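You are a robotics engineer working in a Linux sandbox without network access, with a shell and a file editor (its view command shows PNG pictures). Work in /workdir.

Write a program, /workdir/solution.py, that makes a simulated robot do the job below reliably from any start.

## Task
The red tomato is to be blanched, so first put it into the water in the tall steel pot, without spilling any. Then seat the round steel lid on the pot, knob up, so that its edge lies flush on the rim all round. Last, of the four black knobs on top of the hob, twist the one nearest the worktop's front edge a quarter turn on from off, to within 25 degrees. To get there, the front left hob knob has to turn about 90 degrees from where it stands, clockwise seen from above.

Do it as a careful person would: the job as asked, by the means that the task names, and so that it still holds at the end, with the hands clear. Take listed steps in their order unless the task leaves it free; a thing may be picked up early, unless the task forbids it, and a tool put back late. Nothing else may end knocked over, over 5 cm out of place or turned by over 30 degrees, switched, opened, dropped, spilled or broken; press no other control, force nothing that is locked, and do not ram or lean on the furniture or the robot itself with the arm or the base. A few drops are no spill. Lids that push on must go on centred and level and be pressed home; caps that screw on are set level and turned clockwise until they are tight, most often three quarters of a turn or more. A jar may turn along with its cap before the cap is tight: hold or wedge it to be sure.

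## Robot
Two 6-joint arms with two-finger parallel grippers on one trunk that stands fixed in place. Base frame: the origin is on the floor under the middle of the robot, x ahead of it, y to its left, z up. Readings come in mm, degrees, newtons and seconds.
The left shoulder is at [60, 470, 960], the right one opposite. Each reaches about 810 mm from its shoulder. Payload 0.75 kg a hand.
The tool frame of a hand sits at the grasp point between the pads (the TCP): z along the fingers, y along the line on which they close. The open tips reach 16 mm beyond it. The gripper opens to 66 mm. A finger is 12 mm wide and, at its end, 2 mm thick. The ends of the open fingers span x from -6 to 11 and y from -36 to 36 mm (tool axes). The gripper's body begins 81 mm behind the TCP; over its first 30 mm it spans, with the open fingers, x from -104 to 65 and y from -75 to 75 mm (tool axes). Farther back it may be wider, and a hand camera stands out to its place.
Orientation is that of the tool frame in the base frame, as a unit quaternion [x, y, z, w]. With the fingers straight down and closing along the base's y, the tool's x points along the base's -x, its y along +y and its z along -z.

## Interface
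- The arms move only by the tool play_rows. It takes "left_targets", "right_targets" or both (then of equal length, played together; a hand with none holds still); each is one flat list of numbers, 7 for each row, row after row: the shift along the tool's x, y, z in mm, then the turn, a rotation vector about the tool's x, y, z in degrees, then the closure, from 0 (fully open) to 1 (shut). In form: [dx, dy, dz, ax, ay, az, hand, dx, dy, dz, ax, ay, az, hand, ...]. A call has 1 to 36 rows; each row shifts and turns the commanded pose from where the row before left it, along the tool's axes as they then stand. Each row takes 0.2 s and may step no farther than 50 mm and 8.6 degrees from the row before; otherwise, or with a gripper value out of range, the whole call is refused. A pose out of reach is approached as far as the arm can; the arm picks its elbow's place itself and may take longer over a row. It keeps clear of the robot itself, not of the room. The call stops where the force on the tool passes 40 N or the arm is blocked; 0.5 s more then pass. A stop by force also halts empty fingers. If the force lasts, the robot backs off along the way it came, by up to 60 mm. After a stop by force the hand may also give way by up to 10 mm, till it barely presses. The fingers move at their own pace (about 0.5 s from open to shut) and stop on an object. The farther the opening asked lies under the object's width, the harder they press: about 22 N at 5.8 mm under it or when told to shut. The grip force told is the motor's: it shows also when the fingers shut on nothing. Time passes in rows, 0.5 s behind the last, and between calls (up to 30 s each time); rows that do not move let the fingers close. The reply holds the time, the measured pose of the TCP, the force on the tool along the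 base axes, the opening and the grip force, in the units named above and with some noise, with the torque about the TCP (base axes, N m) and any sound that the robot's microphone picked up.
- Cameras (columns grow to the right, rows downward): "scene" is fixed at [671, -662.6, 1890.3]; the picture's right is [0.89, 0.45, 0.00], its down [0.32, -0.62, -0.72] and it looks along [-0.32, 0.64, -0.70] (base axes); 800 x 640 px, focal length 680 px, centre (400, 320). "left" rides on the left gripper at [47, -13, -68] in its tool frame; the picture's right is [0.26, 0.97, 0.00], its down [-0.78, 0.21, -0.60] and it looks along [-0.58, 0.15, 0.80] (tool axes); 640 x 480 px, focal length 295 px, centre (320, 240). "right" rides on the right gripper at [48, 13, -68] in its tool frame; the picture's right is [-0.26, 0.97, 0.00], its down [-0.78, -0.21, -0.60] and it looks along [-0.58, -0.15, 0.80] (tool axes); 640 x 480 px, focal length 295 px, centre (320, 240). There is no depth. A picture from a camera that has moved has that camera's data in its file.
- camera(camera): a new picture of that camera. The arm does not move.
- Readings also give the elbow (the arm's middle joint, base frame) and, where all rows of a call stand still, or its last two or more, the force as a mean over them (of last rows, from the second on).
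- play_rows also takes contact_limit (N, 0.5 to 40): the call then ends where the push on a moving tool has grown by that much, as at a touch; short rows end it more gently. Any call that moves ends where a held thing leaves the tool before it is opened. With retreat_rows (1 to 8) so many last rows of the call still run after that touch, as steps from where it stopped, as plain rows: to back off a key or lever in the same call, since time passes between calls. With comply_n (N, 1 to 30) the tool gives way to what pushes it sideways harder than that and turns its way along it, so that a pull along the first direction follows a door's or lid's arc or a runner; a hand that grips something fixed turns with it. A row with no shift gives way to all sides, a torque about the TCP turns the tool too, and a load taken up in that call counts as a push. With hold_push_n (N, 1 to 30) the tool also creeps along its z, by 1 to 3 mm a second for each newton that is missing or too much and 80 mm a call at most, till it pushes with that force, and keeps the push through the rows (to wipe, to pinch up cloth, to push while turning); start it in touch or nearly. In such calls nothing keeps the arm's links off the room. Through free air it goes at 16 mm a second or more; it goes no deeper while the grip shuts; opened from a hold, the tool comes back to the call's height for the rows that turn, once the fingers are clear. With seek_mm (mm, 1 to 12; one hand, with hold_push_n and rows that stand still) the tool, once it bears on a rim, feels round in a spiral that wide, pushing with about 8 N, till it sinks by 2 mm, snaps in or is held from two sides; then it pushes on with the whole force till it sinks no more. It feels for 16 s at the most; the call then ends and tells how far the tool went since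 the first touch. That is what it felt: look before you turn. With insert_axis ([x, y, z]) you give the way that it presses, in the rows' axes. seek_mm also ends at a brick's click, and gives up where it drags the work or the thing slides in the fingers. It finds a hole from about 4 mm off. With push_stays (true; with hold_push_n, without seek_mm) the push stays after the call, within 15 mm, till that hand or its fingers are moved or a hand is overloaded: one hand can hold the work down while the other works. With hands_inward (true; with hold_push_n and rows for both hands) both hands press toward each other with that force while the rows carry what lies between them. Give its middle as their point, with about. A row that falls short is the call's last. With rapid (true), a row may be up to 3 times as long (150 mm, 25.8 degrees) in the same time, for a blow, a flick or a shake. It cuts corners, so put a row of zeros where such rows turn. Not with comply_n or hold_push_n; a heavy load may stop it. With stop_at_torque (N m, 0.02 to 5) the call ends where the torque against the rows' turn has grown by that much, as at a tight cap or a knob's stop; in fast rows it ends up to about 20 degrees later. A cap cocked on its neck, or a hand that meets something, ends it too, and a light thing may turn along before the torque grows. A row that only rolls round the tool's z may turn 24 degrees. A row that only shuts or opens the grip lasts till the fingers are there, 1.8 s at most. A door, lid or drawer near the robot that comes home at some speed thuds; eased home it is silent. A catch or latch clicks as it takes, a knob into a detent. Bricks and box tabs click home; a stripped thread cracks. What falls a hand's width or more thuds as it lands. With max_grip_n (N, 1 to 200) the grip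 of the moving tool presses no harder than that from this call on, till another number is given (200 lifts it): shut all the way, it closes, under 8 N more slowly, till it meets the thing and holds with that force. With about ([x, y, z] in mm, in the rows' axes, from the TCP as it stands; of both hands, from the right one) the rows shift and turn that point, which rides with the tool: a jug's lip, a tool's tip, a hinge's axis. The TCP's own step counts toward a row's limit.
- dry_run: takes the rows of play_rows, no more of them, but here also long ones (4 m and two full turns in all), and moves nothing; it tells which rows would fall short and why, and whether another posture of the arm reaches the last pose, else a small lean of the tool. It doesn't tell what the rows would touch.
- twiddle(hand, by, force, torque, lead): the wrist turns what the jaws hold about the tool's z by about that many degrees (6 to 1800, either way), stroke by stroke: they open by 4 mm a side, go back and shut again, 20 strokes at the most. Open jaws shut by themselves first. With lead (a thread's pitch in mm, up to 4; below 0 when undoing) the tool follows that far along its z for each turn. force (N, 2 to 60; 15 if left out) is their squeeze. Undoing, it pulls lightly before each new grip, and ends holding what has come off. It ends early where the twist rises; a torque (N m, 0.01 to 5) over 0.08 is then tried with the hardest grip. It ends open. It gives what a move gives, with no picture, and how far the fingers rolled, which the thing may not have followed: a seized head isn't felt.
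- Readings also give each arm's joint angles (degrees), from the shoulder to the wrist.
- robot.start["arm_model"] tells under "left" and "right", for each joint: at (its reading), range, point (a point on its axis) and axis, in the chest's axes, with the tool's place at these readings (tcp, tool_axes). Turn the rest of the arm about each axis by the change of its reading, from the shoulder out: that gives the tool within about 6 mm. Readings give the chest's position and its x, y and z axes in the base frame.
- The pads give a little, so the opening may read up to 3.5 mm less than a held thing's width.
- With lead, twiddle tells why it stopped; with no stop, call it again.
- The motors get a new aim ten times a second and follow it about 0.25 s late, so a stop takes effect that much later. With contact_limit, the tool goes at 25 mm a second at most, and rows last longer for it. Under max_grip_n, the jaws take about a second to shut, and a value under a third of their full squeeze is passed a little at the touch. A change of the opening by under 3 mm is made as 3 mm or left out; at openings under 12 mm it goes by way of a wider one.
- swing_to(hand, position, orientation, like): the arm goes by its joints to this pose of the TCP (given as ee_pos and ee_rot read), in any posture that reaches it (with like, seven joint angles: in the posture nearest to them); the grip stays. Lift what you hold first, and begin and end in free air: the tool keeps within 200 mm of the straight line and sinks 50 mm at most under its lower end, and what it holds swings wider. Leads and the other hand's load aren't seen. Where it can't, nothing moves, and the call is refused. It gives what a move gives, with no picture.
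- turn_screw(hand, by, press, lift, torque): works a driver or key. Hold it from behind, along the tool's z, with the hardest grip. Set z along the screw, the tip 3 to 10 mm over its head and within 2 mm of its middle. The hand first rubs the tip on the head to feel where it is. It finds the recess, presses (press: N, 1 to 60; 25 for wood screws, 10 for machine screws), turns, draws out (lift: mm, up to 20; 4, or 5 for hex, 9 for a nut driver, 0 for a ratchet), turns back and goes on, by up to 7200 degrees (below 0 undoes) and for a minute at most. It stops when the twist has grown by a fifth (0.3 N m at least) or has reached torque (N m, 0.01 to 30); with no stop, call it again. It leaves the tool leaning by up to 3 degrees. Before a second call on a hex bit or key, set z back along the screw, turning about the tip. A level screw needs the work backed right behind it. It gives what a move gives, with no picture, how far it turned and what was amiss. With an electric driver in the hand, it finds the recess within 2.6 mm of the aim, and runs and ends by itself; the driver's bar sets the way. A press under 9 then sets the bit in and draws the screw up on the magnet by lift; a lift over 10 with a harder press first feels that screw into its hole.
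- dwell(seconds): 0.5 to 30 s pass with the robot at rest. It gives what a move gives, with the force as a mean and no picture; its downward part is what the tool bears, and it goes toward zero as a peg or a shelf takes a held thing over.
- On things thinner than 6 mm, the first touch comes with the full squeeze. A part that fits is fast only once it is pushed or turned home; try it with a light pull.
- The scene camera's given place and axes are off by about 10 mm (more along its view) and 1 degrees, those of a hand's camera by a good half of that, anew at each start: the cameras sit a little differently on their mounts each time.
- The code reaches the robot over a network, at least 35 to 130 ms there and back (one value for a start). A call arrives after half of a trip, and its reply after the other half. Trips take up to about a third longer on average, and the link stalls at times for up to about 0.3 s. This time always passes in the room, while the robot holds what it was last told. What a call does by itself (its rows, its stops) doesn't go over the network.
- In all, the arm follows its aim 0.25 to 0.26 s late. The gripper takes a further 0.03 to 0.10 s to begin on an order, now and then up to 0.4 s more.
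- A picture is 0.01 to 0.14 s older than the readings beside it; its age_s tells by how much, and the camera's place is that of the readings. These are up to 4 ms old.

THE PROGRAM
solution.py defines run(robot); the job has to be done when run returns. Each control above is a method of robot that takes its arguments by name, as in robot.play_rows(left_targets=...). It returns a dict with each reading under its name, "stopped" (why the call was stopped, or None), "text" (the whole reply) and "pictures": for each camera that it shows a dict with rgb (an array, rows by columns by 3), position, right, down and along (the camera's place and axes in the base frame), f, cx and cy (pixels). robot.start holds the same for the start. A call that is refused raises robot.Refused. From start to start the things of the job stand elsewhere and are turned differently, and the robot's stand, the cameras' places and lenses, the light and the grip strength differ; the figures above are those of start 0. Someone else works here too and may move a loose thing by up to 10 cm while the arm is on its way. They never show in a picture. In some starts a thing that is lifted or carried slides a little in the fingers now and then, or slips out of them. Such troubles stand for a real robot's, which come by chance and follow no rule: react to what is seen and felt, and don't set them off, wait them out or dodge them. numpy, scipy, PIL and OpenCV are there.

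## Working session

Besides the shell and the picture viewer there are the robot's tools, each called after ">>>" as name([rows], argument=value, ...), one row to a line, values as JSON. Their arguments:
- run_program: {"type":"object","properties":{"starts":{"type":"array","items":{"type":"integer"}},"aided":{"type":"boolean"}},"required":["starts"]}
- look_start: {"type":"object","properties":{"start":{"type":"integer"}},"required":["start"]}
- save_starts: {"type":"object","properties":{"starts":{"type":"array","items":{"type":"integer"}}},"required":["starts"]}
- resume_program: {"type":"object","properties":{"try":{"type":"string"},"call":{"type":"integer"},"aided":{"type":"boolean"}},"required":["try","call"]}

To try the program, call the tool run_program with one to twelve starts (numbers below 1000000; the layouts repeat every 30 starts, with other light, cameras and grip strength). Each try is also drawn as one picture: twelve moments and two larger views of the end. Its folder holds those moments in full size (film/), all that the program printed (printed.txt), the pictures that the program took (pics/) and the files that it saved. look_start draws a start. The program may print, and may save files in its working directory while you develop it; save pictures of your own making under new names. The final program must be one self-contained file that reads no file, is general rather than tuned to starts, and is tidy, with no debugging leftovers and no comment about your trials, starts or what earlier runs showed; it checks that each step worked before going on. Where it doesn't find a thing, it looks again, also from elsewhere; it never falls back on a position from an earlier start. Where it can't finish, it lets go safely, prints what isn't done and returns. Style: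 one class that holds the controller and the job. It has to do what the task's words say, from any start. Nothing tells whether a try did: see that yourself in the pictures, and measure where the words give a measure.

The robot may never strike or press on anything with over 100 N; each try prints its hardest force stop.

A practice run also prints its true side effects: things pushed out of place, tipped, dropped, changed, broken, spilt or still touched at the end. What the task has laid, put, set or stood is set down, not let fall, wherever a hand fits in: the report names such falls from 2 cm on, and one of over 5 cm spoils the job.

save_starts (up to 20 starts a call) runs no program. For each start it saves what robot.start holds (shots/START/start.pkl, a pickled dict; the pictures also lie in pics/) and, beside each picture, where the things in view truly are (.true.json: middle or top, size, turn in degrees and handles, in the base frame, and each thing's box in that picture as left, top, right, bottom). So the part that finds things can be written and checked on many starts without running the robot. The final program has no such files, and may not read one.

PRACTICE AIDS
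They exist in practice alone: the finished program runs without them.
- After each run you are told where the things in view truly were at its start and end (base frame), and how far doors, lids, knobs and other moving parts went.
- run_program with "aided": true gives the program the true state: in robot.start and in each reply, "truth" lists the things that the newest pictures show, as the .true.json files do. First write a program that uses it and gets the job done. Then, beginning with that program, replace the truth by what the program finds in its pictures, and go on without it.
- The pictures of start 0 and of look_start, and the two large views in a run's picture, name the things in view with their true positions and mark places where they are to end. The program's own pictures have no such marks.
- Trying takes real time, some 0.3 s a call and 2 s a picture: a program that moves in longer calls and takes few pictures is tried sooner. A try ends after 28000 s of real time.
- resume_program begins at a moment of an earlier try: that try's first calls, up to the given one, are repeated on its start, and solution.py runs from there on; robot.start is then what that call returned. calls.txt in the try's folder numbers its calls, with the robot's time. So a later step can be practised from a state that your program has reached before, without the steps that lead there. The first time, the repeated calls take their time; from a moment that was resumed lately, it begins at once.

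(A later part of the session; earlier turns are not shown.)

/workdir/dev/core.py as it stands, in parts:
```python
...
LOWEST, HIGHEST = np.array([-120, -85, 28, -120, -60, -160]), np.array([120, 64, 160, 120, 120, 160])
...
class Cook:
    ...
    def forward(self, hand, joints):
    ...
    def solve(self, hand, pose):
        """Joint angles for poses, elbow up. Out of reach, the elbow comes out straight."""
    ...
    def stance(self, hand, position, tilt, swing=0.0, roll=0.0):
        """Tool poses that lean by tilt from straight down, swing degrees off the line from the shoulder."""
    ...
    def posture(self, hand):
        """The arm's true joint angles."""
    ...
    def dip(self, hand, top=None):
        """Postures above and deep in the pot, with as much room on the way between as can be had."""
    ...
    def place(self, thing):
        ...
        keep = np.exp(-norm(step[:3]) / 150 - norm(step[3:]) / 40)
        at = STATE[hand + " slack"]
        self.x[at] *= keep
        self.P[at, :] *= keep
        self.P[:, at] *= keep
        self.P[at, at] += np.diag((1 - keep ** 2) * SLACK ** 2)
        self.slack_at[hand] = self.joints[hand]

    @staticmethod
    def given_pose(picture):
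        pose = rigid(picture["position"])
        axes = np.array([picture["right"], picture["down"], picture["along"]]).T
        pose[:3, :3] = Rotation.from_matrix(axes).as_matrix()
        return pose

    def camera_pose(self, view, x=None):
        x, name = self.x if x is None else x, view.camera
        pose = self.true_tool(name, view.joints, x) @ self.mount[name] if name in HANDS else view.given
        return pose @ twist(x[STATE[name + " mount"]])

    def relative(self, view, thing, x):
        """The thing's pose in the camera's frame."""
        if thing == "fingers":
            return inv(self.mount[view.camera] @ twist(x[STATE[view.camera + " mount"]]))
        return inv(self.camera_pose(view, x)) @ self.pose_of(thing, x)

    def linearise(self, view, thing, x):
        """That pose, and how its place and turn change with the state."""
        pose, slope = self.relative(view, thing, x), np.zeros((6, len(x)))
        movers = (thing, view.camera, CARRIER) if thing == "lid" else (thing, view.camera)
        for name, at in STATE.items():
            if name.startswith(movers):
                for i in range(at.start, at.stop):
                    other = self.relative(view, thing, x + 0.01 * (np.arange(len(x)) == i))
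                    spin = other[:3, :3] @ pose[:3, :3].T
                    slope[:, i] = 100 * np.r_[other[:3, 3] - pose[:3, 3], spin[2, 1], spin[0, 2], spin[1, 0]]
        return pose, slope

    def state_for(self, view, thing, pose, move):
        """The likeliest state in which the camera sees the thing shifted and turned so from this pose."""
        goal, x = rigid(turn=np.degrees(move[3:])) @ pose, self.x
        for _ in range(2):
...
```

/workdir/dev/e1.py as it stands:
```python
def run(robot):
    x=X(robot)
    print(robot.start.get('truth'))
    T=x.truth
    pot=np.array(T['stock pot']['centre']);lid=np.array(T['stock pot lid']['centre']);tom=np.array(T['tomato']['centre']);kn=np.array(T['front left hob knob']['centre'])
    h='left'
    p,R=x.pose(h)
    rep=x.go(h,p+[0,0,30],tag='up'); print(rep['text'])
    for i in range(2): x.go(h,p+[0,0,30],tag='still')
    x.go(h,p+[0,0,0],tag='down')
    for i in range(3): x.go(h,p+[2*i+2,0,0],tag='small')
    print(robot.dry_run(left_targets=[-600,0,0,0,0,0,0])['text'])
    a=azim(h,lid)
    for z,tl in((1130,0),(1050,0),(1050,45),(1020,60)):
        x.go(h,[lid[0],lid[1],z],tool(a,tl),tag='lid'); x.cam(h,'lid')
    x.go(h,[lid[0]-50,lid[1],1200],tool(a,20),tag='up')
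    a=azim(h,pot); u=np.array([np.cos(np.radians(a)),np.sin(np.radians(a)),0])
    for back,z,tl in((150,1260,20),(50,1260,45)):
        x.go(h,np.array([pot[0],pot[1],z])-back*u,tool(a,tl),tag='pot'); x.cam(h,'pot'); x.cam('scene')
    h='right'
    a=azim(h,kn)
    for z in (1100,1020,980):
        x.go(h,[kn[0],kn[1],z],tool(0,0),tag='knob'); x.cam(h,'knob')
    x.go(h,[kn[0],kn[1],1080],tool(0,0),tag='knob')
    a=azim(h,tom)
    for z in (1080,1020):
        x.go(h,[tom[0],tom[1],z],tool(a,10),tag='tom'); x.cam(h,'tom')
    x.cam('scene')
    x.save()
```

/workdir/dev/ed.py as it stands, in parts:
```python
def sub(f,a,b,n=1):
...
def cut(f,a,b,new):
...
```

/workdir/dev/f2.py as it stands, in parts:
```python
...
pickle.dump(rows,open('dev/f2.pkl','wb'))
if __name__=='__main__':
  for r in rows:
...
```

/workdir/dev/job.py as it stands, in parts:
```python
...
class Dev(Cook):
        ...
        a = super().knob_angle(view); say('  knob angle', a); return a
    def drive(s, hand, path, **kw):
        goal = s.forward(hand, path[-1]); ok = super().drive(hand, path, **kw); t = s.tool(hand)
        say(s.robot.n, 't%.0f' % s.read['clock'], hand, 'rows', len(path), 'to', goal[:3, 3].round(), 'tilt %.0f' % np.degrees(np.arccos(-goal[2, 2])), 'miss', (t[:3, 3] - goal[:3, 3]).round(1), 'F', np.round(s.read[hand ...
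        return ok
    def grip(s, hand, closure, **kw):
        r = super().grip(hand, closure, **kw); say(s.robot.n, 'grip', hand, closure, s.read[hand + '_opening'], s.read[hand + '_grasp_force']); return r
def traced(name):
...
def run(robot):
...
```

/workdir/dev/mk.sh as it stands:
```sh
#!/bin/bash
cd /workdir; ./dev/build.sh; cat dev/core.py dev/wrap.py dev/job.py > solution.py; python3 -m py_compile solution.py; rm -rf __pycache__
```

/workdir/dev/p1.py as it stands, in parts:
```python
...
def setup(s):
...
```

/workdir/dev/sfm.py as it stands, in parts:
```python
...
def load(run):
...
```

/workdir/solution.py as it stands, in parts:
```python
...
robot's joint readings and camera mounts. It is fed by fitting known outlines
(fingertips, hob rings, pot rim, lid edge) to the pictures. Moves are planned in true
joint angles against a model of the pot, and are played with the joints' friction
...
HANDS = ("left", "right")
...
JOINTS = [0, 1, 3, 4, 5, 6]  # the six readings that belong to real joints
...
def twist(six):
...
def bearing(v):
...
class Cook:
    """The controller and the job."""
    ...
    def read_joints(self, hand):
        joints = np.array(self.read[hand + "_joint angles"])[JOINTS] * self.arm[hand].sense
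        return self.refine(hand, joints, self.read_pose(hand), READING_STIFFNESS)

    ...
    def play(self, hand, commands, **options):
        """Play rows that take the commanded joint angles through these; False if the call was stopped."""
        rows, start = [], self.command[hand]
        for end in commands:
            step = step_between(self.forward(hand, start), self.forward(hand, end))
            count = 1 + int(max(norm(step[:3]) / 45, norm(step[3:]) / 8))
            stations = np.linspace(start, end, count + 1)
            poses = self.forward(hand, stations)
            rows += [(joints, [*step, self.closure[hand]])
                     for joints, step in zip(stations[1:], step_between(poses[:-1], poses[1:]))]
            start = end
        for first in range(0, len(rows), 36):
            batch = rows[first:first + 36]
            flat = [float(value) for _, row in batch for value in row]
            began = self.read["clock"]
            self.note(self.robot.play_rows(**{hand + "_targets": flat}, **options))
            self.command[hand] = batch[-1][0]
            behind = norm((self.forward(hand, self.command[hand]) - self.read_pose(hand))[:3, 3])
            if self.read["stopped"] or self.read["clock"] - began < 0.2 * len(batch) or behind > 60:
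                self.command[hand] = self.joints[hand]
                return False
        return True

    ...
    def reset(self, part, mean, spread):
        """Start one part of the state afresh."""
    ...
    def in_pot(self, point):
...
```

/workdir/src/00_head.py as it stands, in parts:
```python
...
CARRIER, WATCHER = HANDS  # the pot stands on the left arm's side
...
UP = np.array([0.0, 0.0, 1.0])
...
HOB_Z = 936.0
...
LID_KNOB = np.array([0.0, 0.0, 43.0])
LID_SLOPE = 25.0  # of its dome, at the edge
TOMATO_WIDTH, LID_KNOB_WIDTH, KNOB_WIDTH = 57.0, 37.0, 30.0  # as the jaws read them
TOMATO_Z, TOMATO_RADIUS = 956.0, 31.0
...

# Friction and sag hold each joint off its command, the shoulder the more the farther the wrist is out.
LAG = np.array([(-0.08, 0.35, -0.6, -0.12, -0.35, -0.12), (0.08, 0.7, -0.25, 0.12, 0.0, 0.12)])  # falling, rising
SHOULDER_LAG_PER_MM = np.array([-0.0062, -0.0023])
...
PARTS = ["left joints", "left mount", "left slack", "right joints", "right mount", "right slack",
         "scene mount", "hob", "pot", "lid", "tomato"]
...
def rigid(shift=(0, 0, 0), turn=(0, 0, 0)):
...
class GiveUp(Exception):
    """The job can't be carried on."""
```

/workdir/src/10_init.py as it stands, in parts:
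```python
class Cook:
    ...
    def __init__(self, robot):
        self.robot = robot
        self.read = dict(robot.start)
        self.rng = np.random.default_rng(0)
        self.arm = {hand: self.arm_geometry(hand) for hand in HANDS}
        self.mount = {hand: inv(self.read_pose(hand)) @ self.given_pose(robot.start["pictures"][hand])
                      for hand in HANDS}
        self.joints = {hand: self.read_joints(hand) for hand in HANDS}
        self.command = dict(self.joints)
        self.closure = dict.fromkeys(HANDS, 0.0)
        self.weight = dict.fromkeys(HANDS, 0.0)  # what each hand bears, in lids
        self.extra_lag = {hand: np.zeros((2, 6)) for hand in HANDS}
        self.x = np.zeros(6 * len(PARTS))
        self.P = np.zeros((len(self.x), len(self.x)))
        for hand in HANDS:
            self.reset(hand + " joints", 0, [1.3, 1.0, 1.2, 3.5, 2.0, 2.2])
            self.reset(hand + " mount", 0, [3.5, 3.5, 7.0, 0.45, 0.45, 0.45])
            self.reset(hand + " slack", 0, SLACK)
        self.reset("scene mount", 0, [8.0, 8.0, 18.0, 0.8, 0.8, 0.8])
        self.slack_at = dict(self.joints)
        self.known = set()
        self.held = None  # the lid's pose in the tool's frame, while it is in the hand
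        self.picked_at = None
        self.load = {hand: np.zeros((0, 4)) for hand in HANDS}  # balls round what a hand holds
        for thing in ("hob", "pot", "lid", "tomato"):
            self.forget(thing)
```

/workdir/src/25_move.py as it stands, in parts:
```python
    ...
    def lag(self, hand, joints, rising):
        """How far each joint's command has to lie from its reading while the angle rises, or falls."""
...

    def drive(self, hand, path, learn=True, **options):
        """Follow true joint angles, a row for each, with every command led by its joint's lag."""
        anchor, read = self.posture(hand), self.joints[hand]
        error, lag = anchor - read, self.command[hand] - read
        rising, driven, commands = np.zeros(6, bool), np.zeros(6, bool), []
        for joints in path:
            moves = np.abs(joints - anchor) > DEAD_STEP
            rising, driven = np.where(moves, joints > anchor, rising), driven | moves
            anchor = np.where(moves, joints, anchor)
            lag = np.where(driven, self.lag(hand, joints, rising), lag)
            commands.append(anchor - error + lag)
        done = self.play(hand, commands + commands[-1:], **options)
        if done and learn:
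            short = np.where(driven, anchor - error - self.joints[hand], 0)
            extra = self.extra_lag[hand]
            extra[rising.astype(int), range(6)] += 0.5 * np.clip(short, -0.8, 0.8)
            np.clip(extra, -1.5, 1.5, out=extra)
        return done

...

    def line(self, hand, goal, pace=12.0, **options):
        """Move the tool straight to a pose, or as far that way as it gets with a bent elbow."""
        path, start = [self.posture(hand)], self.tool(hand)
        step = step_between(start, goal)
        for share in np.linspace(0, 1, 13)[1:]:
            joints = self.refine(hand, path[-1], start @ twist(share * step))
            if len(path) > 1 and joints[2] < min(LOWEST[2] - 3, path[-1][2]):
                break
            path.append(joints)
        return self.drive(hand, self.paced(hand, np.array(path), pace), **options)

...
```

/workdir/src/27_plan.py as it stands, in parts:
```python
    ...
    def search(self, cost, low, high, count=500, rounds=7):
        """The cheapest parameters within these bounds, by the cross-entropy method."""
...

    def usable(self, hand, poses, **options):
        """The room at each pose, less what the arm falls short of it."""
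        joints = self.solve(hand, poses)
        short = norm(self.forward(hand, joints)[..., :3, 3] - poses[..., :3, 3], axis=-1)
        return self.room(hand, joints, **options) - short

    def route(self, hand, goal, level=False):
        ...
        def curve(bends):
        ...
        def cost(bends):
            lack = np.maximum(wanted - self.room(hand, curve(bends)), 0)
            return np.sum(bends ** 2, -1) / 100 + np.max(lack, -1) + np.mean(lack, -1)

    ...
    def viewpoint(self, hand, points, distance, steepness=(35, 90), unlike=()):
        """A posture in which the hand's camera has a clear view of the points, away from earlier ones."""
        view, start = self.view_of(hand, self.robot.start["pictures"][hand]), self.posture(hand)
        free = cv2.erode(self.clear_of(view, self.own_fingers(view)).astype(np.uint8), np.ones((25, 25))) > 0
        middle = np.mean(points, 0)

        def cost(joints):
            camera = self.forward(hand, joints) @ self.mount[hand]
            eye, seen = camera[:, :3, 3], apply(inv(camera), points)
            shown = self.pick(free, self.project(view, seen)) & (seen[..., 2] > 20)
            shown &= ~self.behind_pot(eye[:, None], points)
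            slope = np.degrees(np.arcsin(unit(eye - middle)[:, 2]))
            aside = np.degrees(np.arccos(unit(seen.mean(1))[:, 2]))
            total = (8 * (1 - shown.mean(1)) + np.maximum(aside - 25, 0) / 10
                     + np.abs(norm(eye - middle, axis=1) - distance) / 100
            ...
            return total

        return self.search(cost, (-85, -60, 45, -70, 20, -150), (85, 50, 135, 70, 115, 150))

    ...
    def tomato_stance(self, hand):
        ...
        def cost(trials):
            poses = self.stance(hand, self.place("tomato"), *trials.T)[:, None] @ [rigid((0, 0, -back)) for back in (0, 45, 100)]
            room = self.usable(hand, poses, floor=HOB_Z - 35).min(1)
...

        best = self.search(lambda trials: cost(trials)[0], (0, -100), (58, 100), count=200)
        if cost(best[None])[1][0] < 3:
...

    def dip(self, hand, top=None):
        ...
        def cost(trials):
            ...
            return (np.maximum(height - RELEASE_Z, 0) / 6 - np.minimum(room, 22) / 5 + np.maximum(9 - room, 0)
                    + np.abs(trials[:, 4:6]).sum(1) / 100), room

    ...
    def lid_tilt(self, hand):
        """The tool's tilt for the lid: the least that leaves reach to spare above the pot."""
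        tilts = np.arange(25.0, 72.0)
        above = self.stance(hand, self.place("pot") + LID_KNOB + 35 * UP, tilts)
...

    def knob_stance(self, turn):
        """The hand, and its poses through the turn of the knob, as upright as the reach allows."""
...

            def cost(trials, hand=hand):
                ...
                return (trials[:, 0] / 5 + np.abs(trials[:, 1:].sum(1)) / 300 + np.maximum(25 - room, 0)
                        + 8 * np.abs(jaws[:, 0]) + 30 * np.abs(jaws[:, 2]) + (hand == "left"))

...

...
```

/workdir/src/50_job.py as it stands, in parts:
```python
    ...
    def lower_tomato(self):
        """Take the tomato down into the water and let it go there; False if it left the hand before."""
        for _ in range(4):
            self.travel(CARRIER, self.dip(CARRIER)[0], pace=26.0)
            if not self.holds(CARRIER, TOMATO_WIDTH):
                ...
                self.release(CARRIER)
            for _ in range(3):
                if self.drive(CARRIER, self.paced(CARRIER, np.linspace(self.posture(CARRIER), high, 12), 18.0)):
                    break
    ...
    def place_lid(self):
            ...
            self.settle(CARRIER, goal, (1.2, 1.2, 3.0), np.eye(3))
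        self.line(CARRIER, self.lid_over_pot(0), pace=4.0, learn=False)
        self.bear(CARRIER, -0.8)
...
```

```bash
cd /workdir && cat > dev/p3.py <<'E'
from p1 import *
import core
for s in map(int,sys.argv[1:]):
    c=setup(s);h='left';o=f'{s:2d} '
    c.load[h]=np.array([(0,0,3,33.)])
    for e in (28,36,42,48):
        core.LOWEST[2]=e
        hi,de,room=c.dip(h);F=c.forward(h,de)
        o+=f"z{F[2,3]:.0f} e{hi[2]:.0f}/{de[2]:.0f} t{np.degrees(np.arccos(-F[2,2])):.0f} r{room:.0f} | "
    print(o,flush=True)
E
export OMP_NUM_THREADS=1 OPENBLAS_NUM_THREADS=1; echo 4 8 16 25 28 29 | xargs -P 2 -n 3 python3 dev/p3.py; grep -n "lower_tomato" -A14 runs/011_start29/out.txt | cut -c1-130 | head -30; ls runs/011_start29/pics | tr '\n' ' '
```

```text
 4 z989 e56/28 t26 r10 | z994 e52/36 t30 r10 | z1013 e52/42 t36 r10 | z1035 e52/48 t44 r8 | 
25 z973 e46/41 t14 r9 | z973 e47/41 t14 r9 | z975 e59/51 t21 r9 | z975 e59/51 t21 r9 | 
28 z994 e45/29 t30 r10 | z1007 e40/36 t34 r9 | z1026 e50/42 t41 r9 | z973 e50/48 t32 r-9 | 
 8 z995 e42/29 t30 r10 | z1010 e44/36 t35 r9 | z1029 e54/42 t42 r9 | z1038 e52/48 t47 r5 | 
29 z983 e41/36 t24 r9 | z985 e43/37 t25 r10 | z997 e58/42 t32 r12 | z1019 e54/48 t39 r10 | 
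16 z972 e49/44 t12 r11 | z972 e60/45 t13 r11 | z972 e60/48 t14 r11 | z972 e59/55 t20 r9 | 
30:== lower_tomato
31-21 t42 left rows 19 to [ 667.  149. 1180.] tilt 67 miss [-0.9  0.3 -0.3] F [-2. -0.  4.] w 54.5 
32-  22 see scene pot ok 0.57/0.91/0.3 moved [-0.   0.1  0. ] err [  -3.    -1.5 1127.1]
33-  23 see left pot ok 0.22/0.96/0.9 moved [0.6 0.1 0. ] err [  -2.5   -1.4 1127.1]
34-24 t48 left rows 17 to [623. 174. 983.] tilt 24 miss [ 2.4 -0.2  2.5] F [-9.  4. -0.] w 54.5 
35-25 grip left 0.0 65.5 0.0
36-26 t54 left rows 14 to [ 667.  151. 1179.] tilt 66 miss [-0.9 -0.7 -1.2] F [13. -6.  2.] w 65.5 
37:== lower_tomato -> True
38-  27 see scene tomato NO 
39-== tomato_in_pot
40-28 t59 left rows 17 to [ 530.  233. 1212.] tilt 44 miss [ 2.  -0.7  2.9] F [22. -8. 12.] w 65.5 
41-  29 see left pot ok 0.54/0.96/0.8 moved [0.3 0.1 0. ] err [  -2.2   -1.3 1127.1]
42-== tomato_in_pot -> True
43-== seat_lid
44-== find left lid
45-30 t62 left rows 9 to [ 535.  398. 1146.] tilt 43 miss [1.9 1.2 0.6] F [19.  0.  8.] w 65.5 
46-  31 see left lid ok 0.88/0.89/0.8 moved [-0.2  0.1 -0.1] err [ -2.3  -1.1 -19.2] tilt [-0. -0.]
47-== find right hob
48-32 t66 right rows 14 to [ 545. -177. 1087.] tilt 35 miss [ 0.1 -2.  -1.2] F [-20.  -8. -10.] w 66.0 
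49-  33 see right hob ok 0.50/0.93/2.6 moved [8.9 6.6 0. ] err [  4.8   6.2 936. ]
50-34 t70 right rows 12 to [ 418.    0. 1287.] tilt 70 miss [-0.6  1.2  2.2] F [ 0. -1. -6.] w 66.0 
51-  35 see right pot ok 0.76/0.86/1.6 moved [ 0.2  0.2 -0.1] err [   1.7    6.2 1127. ]
000_left.json 000_left.png 000_right.json 000_right.png 000_scene.json 000_scene.png 002_left.json 002_left.png 005_right.json 005_right.png 007_left.json 007_left.png 010_left.json 010_left.png 013_left.json 013_left.png 015_left.json 015_left.png 018_left.json 018_left.png 021_left.json 021_left.png 028_scene.json 028_scene.png 029_left.json 029_left.png 035_scene.json 035_scene.png 037_left.json 037_left.png 040_left.json 040_left.png 043_right.json 043_right.png 045_right.json 045_right.png 048_left.json 048_left.png 050_left.json 050_left.png 051_scene.json 051_scene.png 058_scene.json 058_scene.png 061_scene.json 061_scene.png 062_right.json 062_right.png 065_scene.json 065_scene.png 066_right.json 066_right.png 075_left.json 075_left.png 076_scene.json 076_scene.png 077_right.json 077_right.png 081_right.json 081_right.png 085_right.json 085_right.png 086_scene.json 086_scene.png 096_right.json 096_right.png 
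```

```bash
cd /workdir && cat dev/ed.py && python3 - <<'E'
import sys; sys.path.insert(0,'dev')
from ed import *
sub('src/00_head.py','''
# Friction and sag hold''','''EASY_ELBOW = 54.0  # with a straighter elbow, the joints' friction can read as a push that stops the arm

# Friction and sag hold''')
sub('src/10_init.py','''        self.x = np.zeros(6 * len(PARTS))
''','''        self.balky = set()  # arms that were stopped near full stretch
        self.x = np.zeros(6 * len(PARTS))
''')
sub('src/25_move.py','''    def drive(self, hand, path, learn=True, **options):
        """Follow true joint angles, a row for each, with every command led by its joint's lag."""
        anchor, read = self.posture(hand), self.joints[hand]
''','''    @staticmethod
    def staggered(start, path):
        """The path in small strokes, up and down, wherever shoulder and a straight elbow turn against each other."""
        rows = []
        for end in path:
            shoulder, elbow = (end - start)[1:3]
            if shoulder * elbow < 0 and min(start[2], end[2]) < EASY_ELBOW:
                stops = np.linspace(start, end, 2 + int(min(abs(shoulder), abs(elbow) / 2) / 1.5))
                for here, there in zip(stops, stops[1:]):
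                    corner = (here + there) / 2
                    detour = np.minimum(here, there)[1:3] - 0.15 - corner[1:3]
                    rows += [corner + (0, *detour, 0, -detour.sum(), 0)] * 2 + [there] * 2
            else:
                rows.append(end)
            start = end
        return rows

    def drive(self, hand, path, free=True):
        """Follow true joint angles, a row for each, with every command led by its joint's lag.

        In free air the lags are learnt from where the arm ends up.
        """
        anchor, read = self.posture(hand), self.joints[hand]
        if free and hand in self.balky:
            path = self.staggered(anchor, path)
''')
sub('src/25_move.py','''commands[-1:], **options)
        if done and learn:''','''commands[-1:])
        if not done and self.joints[hand][2] < EASY_ELBOW:
            self.balky.add(hand)
        if done and free:''')
sub('src/25_move.py','pace=12.0, **options):','pace=12.0, free=True):')
sub('src/25_move.py','np.array(path), pace), **options)','np.array(path), pace), free)')
s=open('src/50_job.py').read().replace('learn=False','free=False');open('src/50_job.py','w').write(s)
sub('src/27_plan.py','''    def usable(self''','''    @staticmethod
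    def strain(joints):
        return np.maximum(EASY_ELBOW - joints[..., 2], 0)

    def usable(self''')
sub('src/27_plan.py','''            lack = np.maximum(wanted - self.room(hand, curve(bends)), 0)
''','''            joints = curve(bends)
            lack = np.maximum(wanted - self.room(hand, joints), 0)
            lack += np.maximum(self.strain(joints) - self.strain(curve(0 * bends)), 0) / 2
''')
sub('src/27_plan.py','(-85, -60, 45, -70','(-85, -60, EASY_ELBOW, -70')
cut('src/27_plan.py','''            poses = self.stance(hand, self.place("tomato")''','''        best = self.search(lambda trials: cost(trials)[0], (0, -100)''','''            grasp = self.stance(hand, self.place("tomato"), *trials.T)
            poses = grasp[:, None] @ [rigid((0, 0, -back)) for back in (0, 45, 100)]
            room = self.usable(hand, poses, floor=HOB_Z - 35).min(1)
            return (np.abs(trials[:, 0] - 15) / 10 + np.abs(trials[:, 1]) / 25 + np.maximum(30 - room, 0) ** 2 / 60
                    + self.strain(self.solve(hand, rigid(60 * UP) @ grasp)) / 5), room

''')
sub('src/27_plan.py','''+ np.abs(trials[:, 4:6]).sum(1) / 100), room''','''+ np.abs(trials[:, 4:6]).sum(1) / 100 + (self.strain(deep) + self.strain(high)) / 10), room''')
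cut('src/27_plan.py','''        tilts = np.arange(25.0, 72.0)''','''    def knob_stance''','''        tilts = np.arange(29.0, 72.0)
        above = self.stance(hand, self.place("pot") + LID_KNOB + 35 * UP, tilts)
        at_lid = self.stance(hand, self.place("lid") + LID_KNOB, tilts)
        fits = np.all(self.usable(hand, np.array([above, at_lid]), floor=HOB_Z, hollow=True) > 0, 0)
        if not fits.any():
            raise GiveUp("the lid and the pot aren't both within reach")
        cost = tilts / 10 + self.strain(self.solve(hand, above)) + 10 * np.maximum(tilts - STEEPEST_ON_LID, 0)
        return tilts[fits][cost[fits].argmin()]

''')
sub('src/00_head.py','''TOMATO_WIDTH,''','''STEEPEST_ON_LID = 62.0  # the hand's tilt at which its camera still clears the dome
TOMATO_WIDTH,''')
sub('src/27_plan.py','''+ 8 * np.abs(jaws[:, 0]) + 30 * np.abs(jaws[:, 2]) + (hand == "left"))''','''+ 4 * np.abs(jaws[:, 0]) + 30 * np.abs(jaws[:, 2]) + (hand == CARRIER)
                        + self.strain(self.solve(hand, path)).max(1) / 2)''')
sub('src/27_plan.py','''        for _ in range(3):
            laden''','''        for _ in range(4):
            laden''')
E
./dev/mk.sh; export OMP_NUM_THREADS=1 OPENBLAS_NUM_THREADS=1; (echo 0 1 2 4 8 12 14 15 16 19 21 25 26 28 29 3 | xargs -P 2 -n 8 python3 dev/p2.py 2>&1 | sort -n)
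```

```text
def sub(f,a,b,n=1):
    f='/workdir/src/'+f if '/' not in f else f
    s=open(f).read(); assert s.count(a)>=1,(f,a); s=s.replace(a,b) if n==0 else s.replace(a,b,n); open(f,'w').write(s)
def cut(f,a,b,new):
    f='/workdir/src/'+f if '/' not in f else f
    s=open(f).read(); i=s.index(a); j=s.index(b,i+1) if b else len(s); open(f,'w').write(s[:i]+new+s[j:])
 0 tom t15 s34 e110 r37 | dip z972 e95/105 r22 | lid t29 e111 p41 over e70/79 | knob r [11. 36.  0.] e54
 1 tom t15 s-0 e113 r37 | dip z972 e70/74 r22 | lid t39 e101 p30 over e54/64 | knob l [17. 45. -0.] e54
 2 tom t42 s41 e67 r26 | dip z972 e63/70 r22 | lid t41 e116 p24 over e54/64 | knob r [ 0.  7. -7.] e71
 3 tom t16 s0 e65 r37 | dip z972 e59/63 r21 | lid t45 e145 p21 over e55/65 | knob r [ 0.  3. -3.] e95
 4 tom t28 s4 e64 r37 | dip z990 e54/35 r9 | lid t62 e127 p-9 over e44/55 | knob r [ 0.  7. -7.] e71
 8 tom t51 s25 e62 r27 | dip z996 e54/31 r9 | lid t62 e120 p-8 over e40/52 | knob r [19. 42.  0.] e54
12 tom t30 s18 e64 r37 | dip z972 e61/57 r18 | lid t48 e121 p13 over e54/64 | knob r [ 0.  7. -7.] e71
14 tom t30 s20 e64 r37 | dip z972 e69/76 r22 | lid t39 e108 p28 over e55/65 | knob r [ 0.  7. -7.] e71
15 tom t36 s37 e64 r32 | dip z972 e60/59 r19 | lid t47 e116 p16 over e54/64 | knob r [ 0.  7. -7.] e71
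16 tom t28 s-0 e64 r37 | dip z973 e54/54 r10 | lid t55 e137 p1 over e54/64 | knob r [ 0.  6. -7.] e71
19 tom t56 s62 e75 r28 | dip z972 e73/85 r24 | lid t33 e129 p35 over e54/65 | knob r [ 0.  3. -3.] e95
21 tom t15 s-0 e112 r37 | dip z972 e78/95 r23 | lid t29 e118 p40 over e59/69 | knob r [11. 34.  0.] e54
25 tom t28 s-0 e64 r37 | dip z974 e58/51 r9 | lid t58 e141 p-4 over e55/64 | knob r [ 0.  7. -7.] e71
26 tom t17 s23 e65 r37 | dip z974 e69/59 r19 | lid t47 e139 p15 over e55/65 | knob r [ 0.  3. -3.] e96
28 tom t58 s8 e61 r39 | dip z1001 e54/32 r11 | lid t62 e110 p-5 over e41/52 | knob r [13. 34.  0.] e54
29 tom t46 s13 e62 r39 | dip z986 e54/41 r9 | lid t62 e120 p-8 over e49/59 | knob r [19. 42.  0.] e54
```

>>> run_program(starts=[28,21,2,16], aided=true)

```text
start 28: the program ran to its end; ended at 28 s after 14 calls; force stops 0; side effects: none; picture: runs/012_start28/film.png
truly, at the start (base frame, mm): tomato middle [494.0, -89.0, 955.0], turned -91.0 degrees; stock pot middle [620.0, 133.0, 1032.0], turned 9.0 degrees; stock pot lid middle [613.0, 469.0, 960.0], turned 86.0 degrees; front left hob knob middle [575.0, -268.0, 945.0], turned to 0.0 degrees (shut 0.0, open 165.0); dial middle [700.0, -450.0, 978.0], turned to 0.0 degrees (shut 0.0, open 355.0); back left hob knob middle [637.0, -268.0, 945.0], turned to 0.0 degrees (shut 0.0, open 165.0)
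truly, at the end (base frame, mm): tomato middle [494.0, -89.0, 955.0], turned -91.0 degrees; stock pot middle [620.0, 133.0, 1032.0], turned 9.0 degrees; stock pot lid middle [613.0, 469.0, 960.0], turned 86.0 degrees; front left hob knob middle [575.0, -268.0, 945.0], turned to 0.0 degrees (shut 0.0, open 165.0); oven glove middle [439.0, -25.0, 767.0], turned -90.0 degrees; back left hob knob middle [637.0, -268.0, 945.0], turned to 0.0 degrees (shut 0.0, open 165.0); back right hob knob middle [699.0, -268.0, 945.0], turned to 0.0 degrees (shut 0.0, open 165.0); dial middle [700.0, -450.0, 978.0], turned to 0.0 degrees (shut 0.0, open 355.0); kitchen timer middle [700.0, -450.0, 947.0], turned -90.0 degrees; front right hob knob middle [761.0, -268.0, 945.0], turned to 0.0 degrees (shut 0.0, open 165.0)
truly, parts that move: front left hob knob turns from 0 (shut) to 165 (open) degrees: 0 at the start, 0 to 0 on the way, 0 at the end; dial turns from 0 (shut) to 355 (open) degrees: 0 at the start, 0 to 0 on the way, 0 at the end; back left hob knob turns from 0 (shut) to 165 (open) degrees: 0 at the start, 0 to 0 on the way, 0 at the end; upper microwave timer dial turns from 0 (shut) to 300 (open) degrees: 0 at the start, 0 to 0 on the way, 0 at the end; lower microwave power dial turns from 0 (shut) to 180 (open) degrees: 180 at the start, 180 to 180 on the way, 180 at the end; lower microwave timer dial turns from 0 (shut) to 300 (open) degrees: 0 at the start, 0 to 0 on the way, 0 at the end; upper microwave power dial turns from 0 (shut) to 180 (open) degrees: 180 at the start, 180 to 180 on the way, 180 at the end; back right hob knob turns from 0 (shut) to 165 (open) degrees: 0 at the start, 0 to 0 on the way, 0 at the end
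CRASH TypeError('Dev.drive() takes 3 positional arguments but 4 were given')

start 21: the program ran to its end; ended at 27 s after 14 calls; force stops 0; side effects: none; picture: runs/012_start21/film.png
truly, at the start (base frame, mm): tomato middle [294.0, 161.0, 955.0], turned -91.0 degrees; stock pot middle [507.0, 378.0, 1032.0], turned -161.0 degrees; stock pot lid middle [358.0, 733.0, 960.0], turned -163.0 degrees; front left hob knob middle [375.0, -18.0, 945.0], turned to 0.0 degrees (shut 0.0, open 165.0); dial middle [500.0, -200.0, 978.0], turned to 0.0 degrees (shut 0.0, open 355.0); kitchen timer middle [500.0, -200.0, 947.0], turned -90.0 degrees
truly, at the end (base frame, mm): tomato middle [294.0, 161.0, 955.0], turned -91.0 degrees; stock pot middle [507.0, 378.0, 1032.0], turned -161.0 degrees; stock pot lid middle [358.0, 733.0, 960.0], turned -163.0 degrees; front left hob knob middle [375.0, -18.0, 945.0], turned to 0.0 degrees (shut 0.0, open 165.0); oven temperature dial middle [260.0, 72.0, 836.0], turned to 0.0 degrees (shut 0.0, open 240.0); oven glove middle [239.0, 225.0, 767.0], turned -90.0 degrees; back left hob knob middle [437.0, -18.0, 945.0], turned to 0.0 degrees (shut 0.0, open 165.0); back right hob knob middle [499.0, -18.0, 945.0], turned to 0.0 degrees (shut 0.0, open 165.0); front right hob knob middle [561.0, -18.0, 945.0], turned to 0.0 degrees (shut 0.0, open 165.0); dial middle [500.0, -200.0, 978.0], turned to 0.0 degrees (shut 0.0, open 355.0); kitchen timer middle [500.0, -200.0, 947.0], turned -90.0 degrees
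truly, parts that move: front left hob knob turns from 0 (shut) to 165 (open) degrees: 0 at the start, 0 to 0 on the way, 0 at the end; dial turns from 0 (shut) to 355 (open) degrees: 0 at the start, 0 to 0 on the way, 0 at the end; lower microwave power dial turns from 0 (shut) to 180 (open) degrees: 180 at the start, 180 to 180 on the way, 180 at the end; lower microwave timer dial turns from 0 (shut) to 300 (open) degrees: 0 at the start, 0 to 0 on the way, 0 at the end; upper microwave timer dial turns from 0 (shut) to 300 (open) degrees: 0 at the start, 0 to 0 on the way, 0 at the end; upper microwave power dial turns from 0 (shut) to 180 (open) degrees: 180 at the start, 180 to 180 on the way, 180 at the end; back left hob knob turns from 0 (shut) to 165 (open) degrees: 0 at the start, 0 to 0 on the way, 0 at the end; back right hob knob turns from 0 (shut) to 165 (open) degrees: 0 at the start, 0 to 0 on the way, 0 at the end
CRASH TypeError('Dev.drive() takes 3 positional arguments but 4 were given')

start 2: the program ran to its end; ended at 28 s after 14 calls; force stops 0; side effects: none; picture: runs/012_start2/film.png
truly, at the start (base frame, mm): tomato middle [394.0, -39.0, 955.0], turned -91.0 degrees; stock pot middle [494.0, 161.0, 1032.0], turned -89.0 degrees; stock pot lid middle [513.0, 516.0, 960.0], turned 89.0 degrees; front left hob knob middle [475.0, -218.0, 945.0], turned to 0.0 degrees (shut 0.0, open 165.0); dial middle [600.0, -400.0, 978.0], turned to 0.0 degrees (shut 0.0, open 355.0); kitchen timer middle [600.0, -400.0, 947.0], turned -90.0 degrees; back left hob knob middle [537.0, -218.0, 945.0], turned to 0.0 degrees (shut 0.0, open 165.0); oven function dial middle [360.0, 197.0, 836.0], turned to 0.0 degrees (shut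 0.0, open 180.0); lower microwave power dial middle [630.0, 730.0, 1110.0], turned to 180.0 degrees (shut 0.0, open 180.0); lower microwave timer dial middle [630.0, 730.0, 1028.0], turned to 0.0 degrees (shut 0.0, open 300.0); back right hob knob middle [599.0, -218.0, 945.0], turned to 0.0 degrees (shut 0.0, open 165.0); upper microwave timer dial middle [615.0, 759.0, 1280.0], turned to 0.0 degrees (shut 0.0, open 300.0)
truly, at the end (base frame, mm): tomato middle [394.0, -39.0, 955.0], turned -91.0 degrees; stock pot middle [494.0, 161.0, 1032.0], turned -89.0 degrees; stock pot lid middle [513.0, 516.0, 960.0], turned 89.0 degrees; front left hob knob middle [475.0, -218.0, 945.0], turned to 0.0 degrees (shut 0.0, open 165.0); oven temperature dial middle [360.0, -128.0, 836.0], turned to 0.0 degrees (shut 0.0, open 240.0); oven glove middle [339.0, 25.0, 767.0], turned -90.0 degrees; back left hob knob middle [537.0, -218.0, 945.0], turned to 0.0 degrees (shut 0.0, open 165.0); dial middle [600.0, -400.0, 978.0], turned to 0.0 degrees (shut 0.0, open 355.0); kitchen timer middle [600.0, -400.0, 947.0], turned -90.0 degrees; back right hob knob middle [599.0, -218.0, 945.0], turned to 0.0 degrees (shut 0.0, open 165.0); front right hob knob middle [661.0, -218.0, 945.0], turned to 0.0 degrees (shut 0.0, open 165.0)
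truly, parts that move: front left hob knob turns from 0 (shut) to 165 (open) degrees: 0 at the start, 0 to 0 on the way, 0 at the end; dial turns from 0 (shut) to 355 (open) degrees: 0 at the start, 0 to 0 on the way, 0 at the end; back left hob knob turns from 0 (shut) to 165 (open) degrees: 0 at the start, 0 to 0 on the way, 0 at the end; oven function dial turns from 0 (shut) to 180 (open) degrees: 0 at the start, 0 to 0 on the way, 0 at the end; lower microwave power dial turns from 0 (shut) to 180 (open) degrees: 180 at the start, 180 to 180 on the way, 180 at the end; lower microwave timer dial turns from 0 (shut) to 300 (open) degrees: 0 at the start, 0 to 0 on the way, 0 at the end; back right hob knob turns from 0 (shut) to 165 (open) degrees: 0 at the start, 0 to 0 on the way, 0 at the end; upper microwave timer dial turns from 0 (shut) to 300 (open) degrees: 0 at the start, 0 to 0 on the way, 0 at the end
CRASH TypeError('Dev.drive() takes 3 positional arguments but 4 were given')

start 16: the program ran to its end; ended at 33 s after 18 calls; force stops 0; side effects: none; picture: runs/012_start16/film.png
truly, at the start (base frame, mm): tomato middle [394.0, -39.0, 955.0], turned -91.0 degrees; stock pot middle [594.0, 204.0, 1032.0], turned 125.0 degrees; stock pot lid middle [455.0, 540.0, 960.0], turned -89.0 degrees; front left hob knob middle [475.0, -218.0, 945.0], turned to 0.0 degrees (shut 0.0, open 165.0); dial middle [600.0, -400.0, 978.0], turned to 0.0 degrees (shut 0.0, open 355.0); kitchen timer middle [600.0, -400.0, 947.0], turned -90.0 degrees; back left hob knob middle [537.0, -218.0, 945.0], turned to 0.0 degrees (shut 0.0, open 165.0); lower microwave power dial middle [630.0, 730.0, 1110.0], turned to 180.0 degrees (shut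 0.0, open 180.0); oven function dial middle [360.0, 197.0, 836.0], turned to 0.0 degrees (shut 0.0, open 180.0); lower microwave timer dial middle [630.0, 730.0, 1028.0], turned to 0.0 degrees (shut 0.0, open 300.0); back right hob knob middle [599.0, -218.0, 945.0], turned to 0.0 degrees (shut 0.0, open 165.0)
truly, at the end (base frame, mm): tomato middle [394.0, -39.0, 955.0], turned -91.0 degrees; stock pot middle [594.0, 204.0, 1032.0], turned 125.0 degrees; stock pot lid middle [455.0, 540.0, 960.0], turned -89.0 degrees; front left hob knob middle [475.0, -218.0, 945.0], turned to 0.0 degrees (shut 0.0, open 165.0); oven temperature dial middle [360.0, -128.0, 836.0], turned to 0.0 degrees (shut 0.0, open 240.0); oven glove middle [339.0, 25.0, 767.0], turned -90.0 degrees; back left hob knob middle [537.0, -218.0, 945.0], turned to 0.0 degrees (shut 0.0, open 165.0); dial middle [600.0, -400.0, 978.0], turned to 0.0 degrees (shut 0.0, open 355.0); kitchen timer middle [600.0, -400.0, 947.0], turned -90.0 degrees; back right hob knob middle [599.0, -218.0, 945.0], turned to 0.0 degrees (shut 0.0, open 165.0); front right hob knob middle [661.0, -218.0, 945.0], turned to 0.0 degrees (shut 0.0, open 165.0)
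truly, parts that move: front left hob knob turns from 0 (shut) to 165 (open) degrees: 0 at the start, 0 to 0 on the way, 0 at the end; dial turns from 0 (shut) to 355 (open) degrees: 0 at the start, 0 to 0 on the way, 0 at the end; back left hob knob turns from 0 (shut) to 165 (open) degrees: 0 at the start, 0 to 0 on the way, 0 at the end; lower microwave power dial turns from 0 (shut) to 180 (open) degrees: 180 at the start, 180 to 180 on the way, 180 at the end; oven function dial turns from 0 (shut) to 180 (open) degrees: 0 at the start, 0 to 0 on the way, 0 at the end; lower microwave timer dial turns from 0 (shut) to 300 (open) degrees: 0 at the start, 0 to 0 on the way, 0 at the end; back right hob knob turns from 0 (shut) to 165 (open) degrees: 0 at the start, 0 to 0 on the way, 0 at the end; upper microwave timer dial turns from 0 (shut) to 300 (open) degrees: 0 at the start, 0 to 0 on the way, 0 at the end
CRASH TypeError('Dev.drive() takes 3 positional arguments but 4 were given')
```

```bash
cd /workdir && sed -i 's/def drive(s, hand, path, \*\*kw):/def drive(s, hand, path, *a, **kw):/; s/super().drive(hand, path, \*\*kw)/super().drive(hand, path, *a, **kw)/' dev/job.py && cat dev/off.py && cat > dev/mock.py <<'E'
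"""Offline control-flow test: kinematic robot, truth instead of vision. usage: mock.py layout [trouble...]"""
import sys,os,pickle,types,io,numpy as np
os.makedirs('/tmp/mock%d'%os.getpid(),exist_ok=True);os.chdir('/tmp/mock%d'%os.getpid())
sys.path.insert(0,'/workdir');sys.dont_write_bytecode=True
import solution as S
from solution import *
L=pickle.load(open('/workdir/dev/layouts.pkl','rb'))
class Robot:
    class Refused(Exception): pass
    def __init__(s,lay,tr):
        s.start=pickle.load(open(f'/workdir/shots/{lay}/start.pkl','rb'));s.k=Cook(s);s.q=dict(s.k.joints);s.cmd={h:s.k.forward(h,s.q[h]) for h in HANDS};s.t=0;s.w=dict(left=66,right=66)
        s.pos={k:np.r_[L[lay][k][:2],z] for k,z in(('tomato',956),('lid',941),('pot',1127),('hob',936))};s.hold=None;s.ang=0;s.tr=list(tr);s.rng=np.random.default_rng(lay);s.minroom=99;s.c=None
    def rep(s,stop=None):
        r=dict(clock=s.t,stopped=stop,text='',pictures=s.start['pictures'])
        for h in HANDS:
            T=s.k.forward(h,s.q[h]);r.update({h+'_ee_pos':T[:3,3].tolist(),h+'_ee_rot':Rotation.from_matrix(T[:3,:3]).as_quat().tolist(),h+'_joint angles':np.insert(s.q[h]*s.k.arm[h].sense,2,0).tolist(),h+'_opening':s.w[h],h+'_wrist_force':[0,0,0],h+'_grasp_force':0})
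        return r
    def event(s,n):
        if n in s.tr: s.tr.remove(n);print('EVENT',n,end=' ');return True
    def drop(s):
        k=s.hold[0];s.hold=None
        if k=='hob': return
        p=s.pos[k];near=norm((p-s.pos['pot'])[:2])<100
        p[2]={'tomato':965 if near else 956,'lid':1131 if near else 941}[k]
    def camera(s,camera): return dict(pictures=s.start['pictures'])
    def swing_to(s,hand,position,orientation,like):
        s.q[hand]=np.array(like)[JOINTS]*s.k.arm[hand].sense;s.cmd[hand]=s.k.forward(hand,s.q[hand]);s.t+=2;return s.rep()
    def play_rows(s,**kw):
        h='left' if 'left_targets' in kw else 'right';rows=np.reshape(kw[h+'_targets'],(-1,7));assert 1<=len(rows)<=36 and norm(rows[:,:3],axis=1).max()<=50 and norm(rows[:,3:6],axis=1).max()<=8.6
        for i,r in enumerate(rows):
            s.cmd[h]=s.cmd[h]@twist(r[:6]);s.t+=.2;old=s.q[h];Told=s.k.forward(h,old);c=s.k.solve(h,s.cmd[h]);s.k.weight[h]=1.0*bool(s.hold and s.hold[0]=='lid')
            q=s.q[h]=np.clip(old,c-s.k.lag(h,c,True),c-s.k.lag(h,c,False));T=s.k.forward(h,q);d=q-old
            if 'stiff' in s.tr and 24<q[2]<42 and d[1]*d[2]<-.02 and min(abs(d[1:3]))>.1: s.cmd[h]=T;s.t+=.5;return s.rep('force')
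            if s.hold and s.hold[2]==h:
                k=s.hold[0]
                if k=='hob': s.ang-=bearing(T[:3,:3]@Told[0,:3])*(0 if 'seized' in s.tr else 1)
                else:
                    s.pos[k]=T[:3,3]+s.hold[1]
                    if k=='lid' and T[2,3]<1200 and norm((s.pos[k]-s.pos['pot'])[:2])<50: s.pos[k][2]=max(s.pos[k][2],1131)
                    if (T[2,3]>1080 and s.event('slip'+k)) or (T[2,3]>1140 and norm((T[:3,3]-s.pos['pot'])[:2])<60 and s.event('late'+k)): s.drop();s.w[h]=0;s.cmd[h]=T;return s.rep('left the tool')
            for k in('tomato','lid','pot'):
                if not s.hold and 150<norm(T[:3,3]-s.pos[k])<200 and s.event('move'+k): s.pos[k][:2]+=(-20,60)
        if r[6]<1:
            s.w[h]=66*(1-r[6])
            if s.hold and s.hold[2]==h: s.drop()
        elif s.w[h]>45 and not s.hold:
            s.w[h]=0
            for k,dz,w in(('tomato',0,57),('lid',43,37),('hob',22,30)):
                if norm(T[:3,3]-s.pos[k]-dz*UP)<12: s.hold=(k,s.pos[k]-T[:3,3],h);s.w[h]=w
        s.t+=.5;return s.rep()
def spot(c,view,thing):
    R=c.robot._r
    if thing=='fingers': return True
    if 'blind'+thing in R.tr or R.event('miss'+thing) or ('lost'+thing in R.tr and thing in c.known): return False
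    R.event('lost'+thing)
    p=R.pos[thing]
    if thing=='tomato' and c.in_pot(p): return False
    if thing=='lid' and c.held is not None: return True
    c.reset(thing,[*p,0,0,0],[1,1,1,.1,.1,.1]);c.known.add(thing);return True
Cook.spot=spot
Cook.look=lambda c,cam:types.SimpleNamespace(camera=cam,n=c.robot.n,joints=c.joints.get(cam),given=np.eye(4))
Cook.knob_angle=lambda c,v:c.robot._r.ang
Cook.red_in_water=lambda c,v:c.in_pot(c.robot._r.pos['tomato'])
if __name__=='__main__':
    R=Robot(int(sys.argv[1]),sys.argv[2:]);S.dump=lambda e:0;S.run(R)
    T=open('out.txt').read()
    print(sys.argv[1:],'t%.0f'%R.t,'tom',(R.pos['tomato']-R.pos['pot']*[1,1,0]).round(),'lid',(R.pos['lid']-R.pos['pot']).round(1),'ang%.0f'%R.ang,'stops',T.count('STOPPED'),'calls',len(S.LOG),R.w,os.getcwd()[5:])
    if 'Traceback' in T: print(T[T.index('Traceback'):][-700:])
E
./dev/mk.sh; export OMP_NUM_THREADS=1 OPENBLAS_NUM_THREADS=1; time python3 dev/mock.py 28 stiff & python3 dev/mock.py 2 sliptomato sliplid movelid; wait
```

```text
import pickle,sys,json,time,numpy as np,cv2
sys.path.insert(0,'dev')
import core; from core import *
from sheet import sheet
np.set_printoptions(precision=2,suppress=True,linewidth=200)
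class Fake:
    def __init__(s,start): s.start=start
NAMES={'pot':'stock pot','lid':'stock pot lid','hob':'front left hob knob','tomato':'tomato'}
def truth(s):
    t={}
    for c in ('left','right','scene'): t.update({x['name']:x for x in json.load(open(f'shots/{s}/pics/000_{c}.true.json'))['things']})
    return {k:np.array(t[v]['centre']) for k,v in NAMES.items() if v in t}
def draw(c,view,fits,im=None):
    if im is None: im=np.ascontiguousarray(view.rgb[...,::-1]).astype(np.uint8)
    for thing,f in fits.items():
        if f is None: continue
        for p in c.project(view,apply(c.relative(view,thing,f.x),c.outline(view,thing)[0])): cv2.circle(im,tuple(np.clip(p,-999,999).round().astype(int)),1,(255,100,0),-1)
        for p,m in zip(f.traced[1],f.miss): cv2.circle(im,tuple(p.round().astype(int)),1,(0,255,0) if abs(m)<.7 else (0,0,255),-1)
    return im
def fmt(f): return 'None' if f is None else f'{f.cover:.2f}/{f.share:.2f}/{f.surprise:.1f}'
['28', 'stiff'] t186 tom [ 10.  -4. 965.] lid [ 1.6 -0.9  4. ] ang90 stops 1 calls 57 {'left': np.float64(66.0), 'right': np.float64(49.5)} mock3820
EVENT sliptomato EVENT movelid EVENT sliplid ['2', 'sliptomato', 'sliplid', 'movelid'] t144 tom [  2.  -0. 965.] lid [ 1.  -0.7  4. ] ang90 stops 2 calls 69 {'left': np.float64(66.0), 'right': np.float64(49.5)} mock3819
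real	0m15.543s
user	0m13.137s
sys	0m1.640s
```

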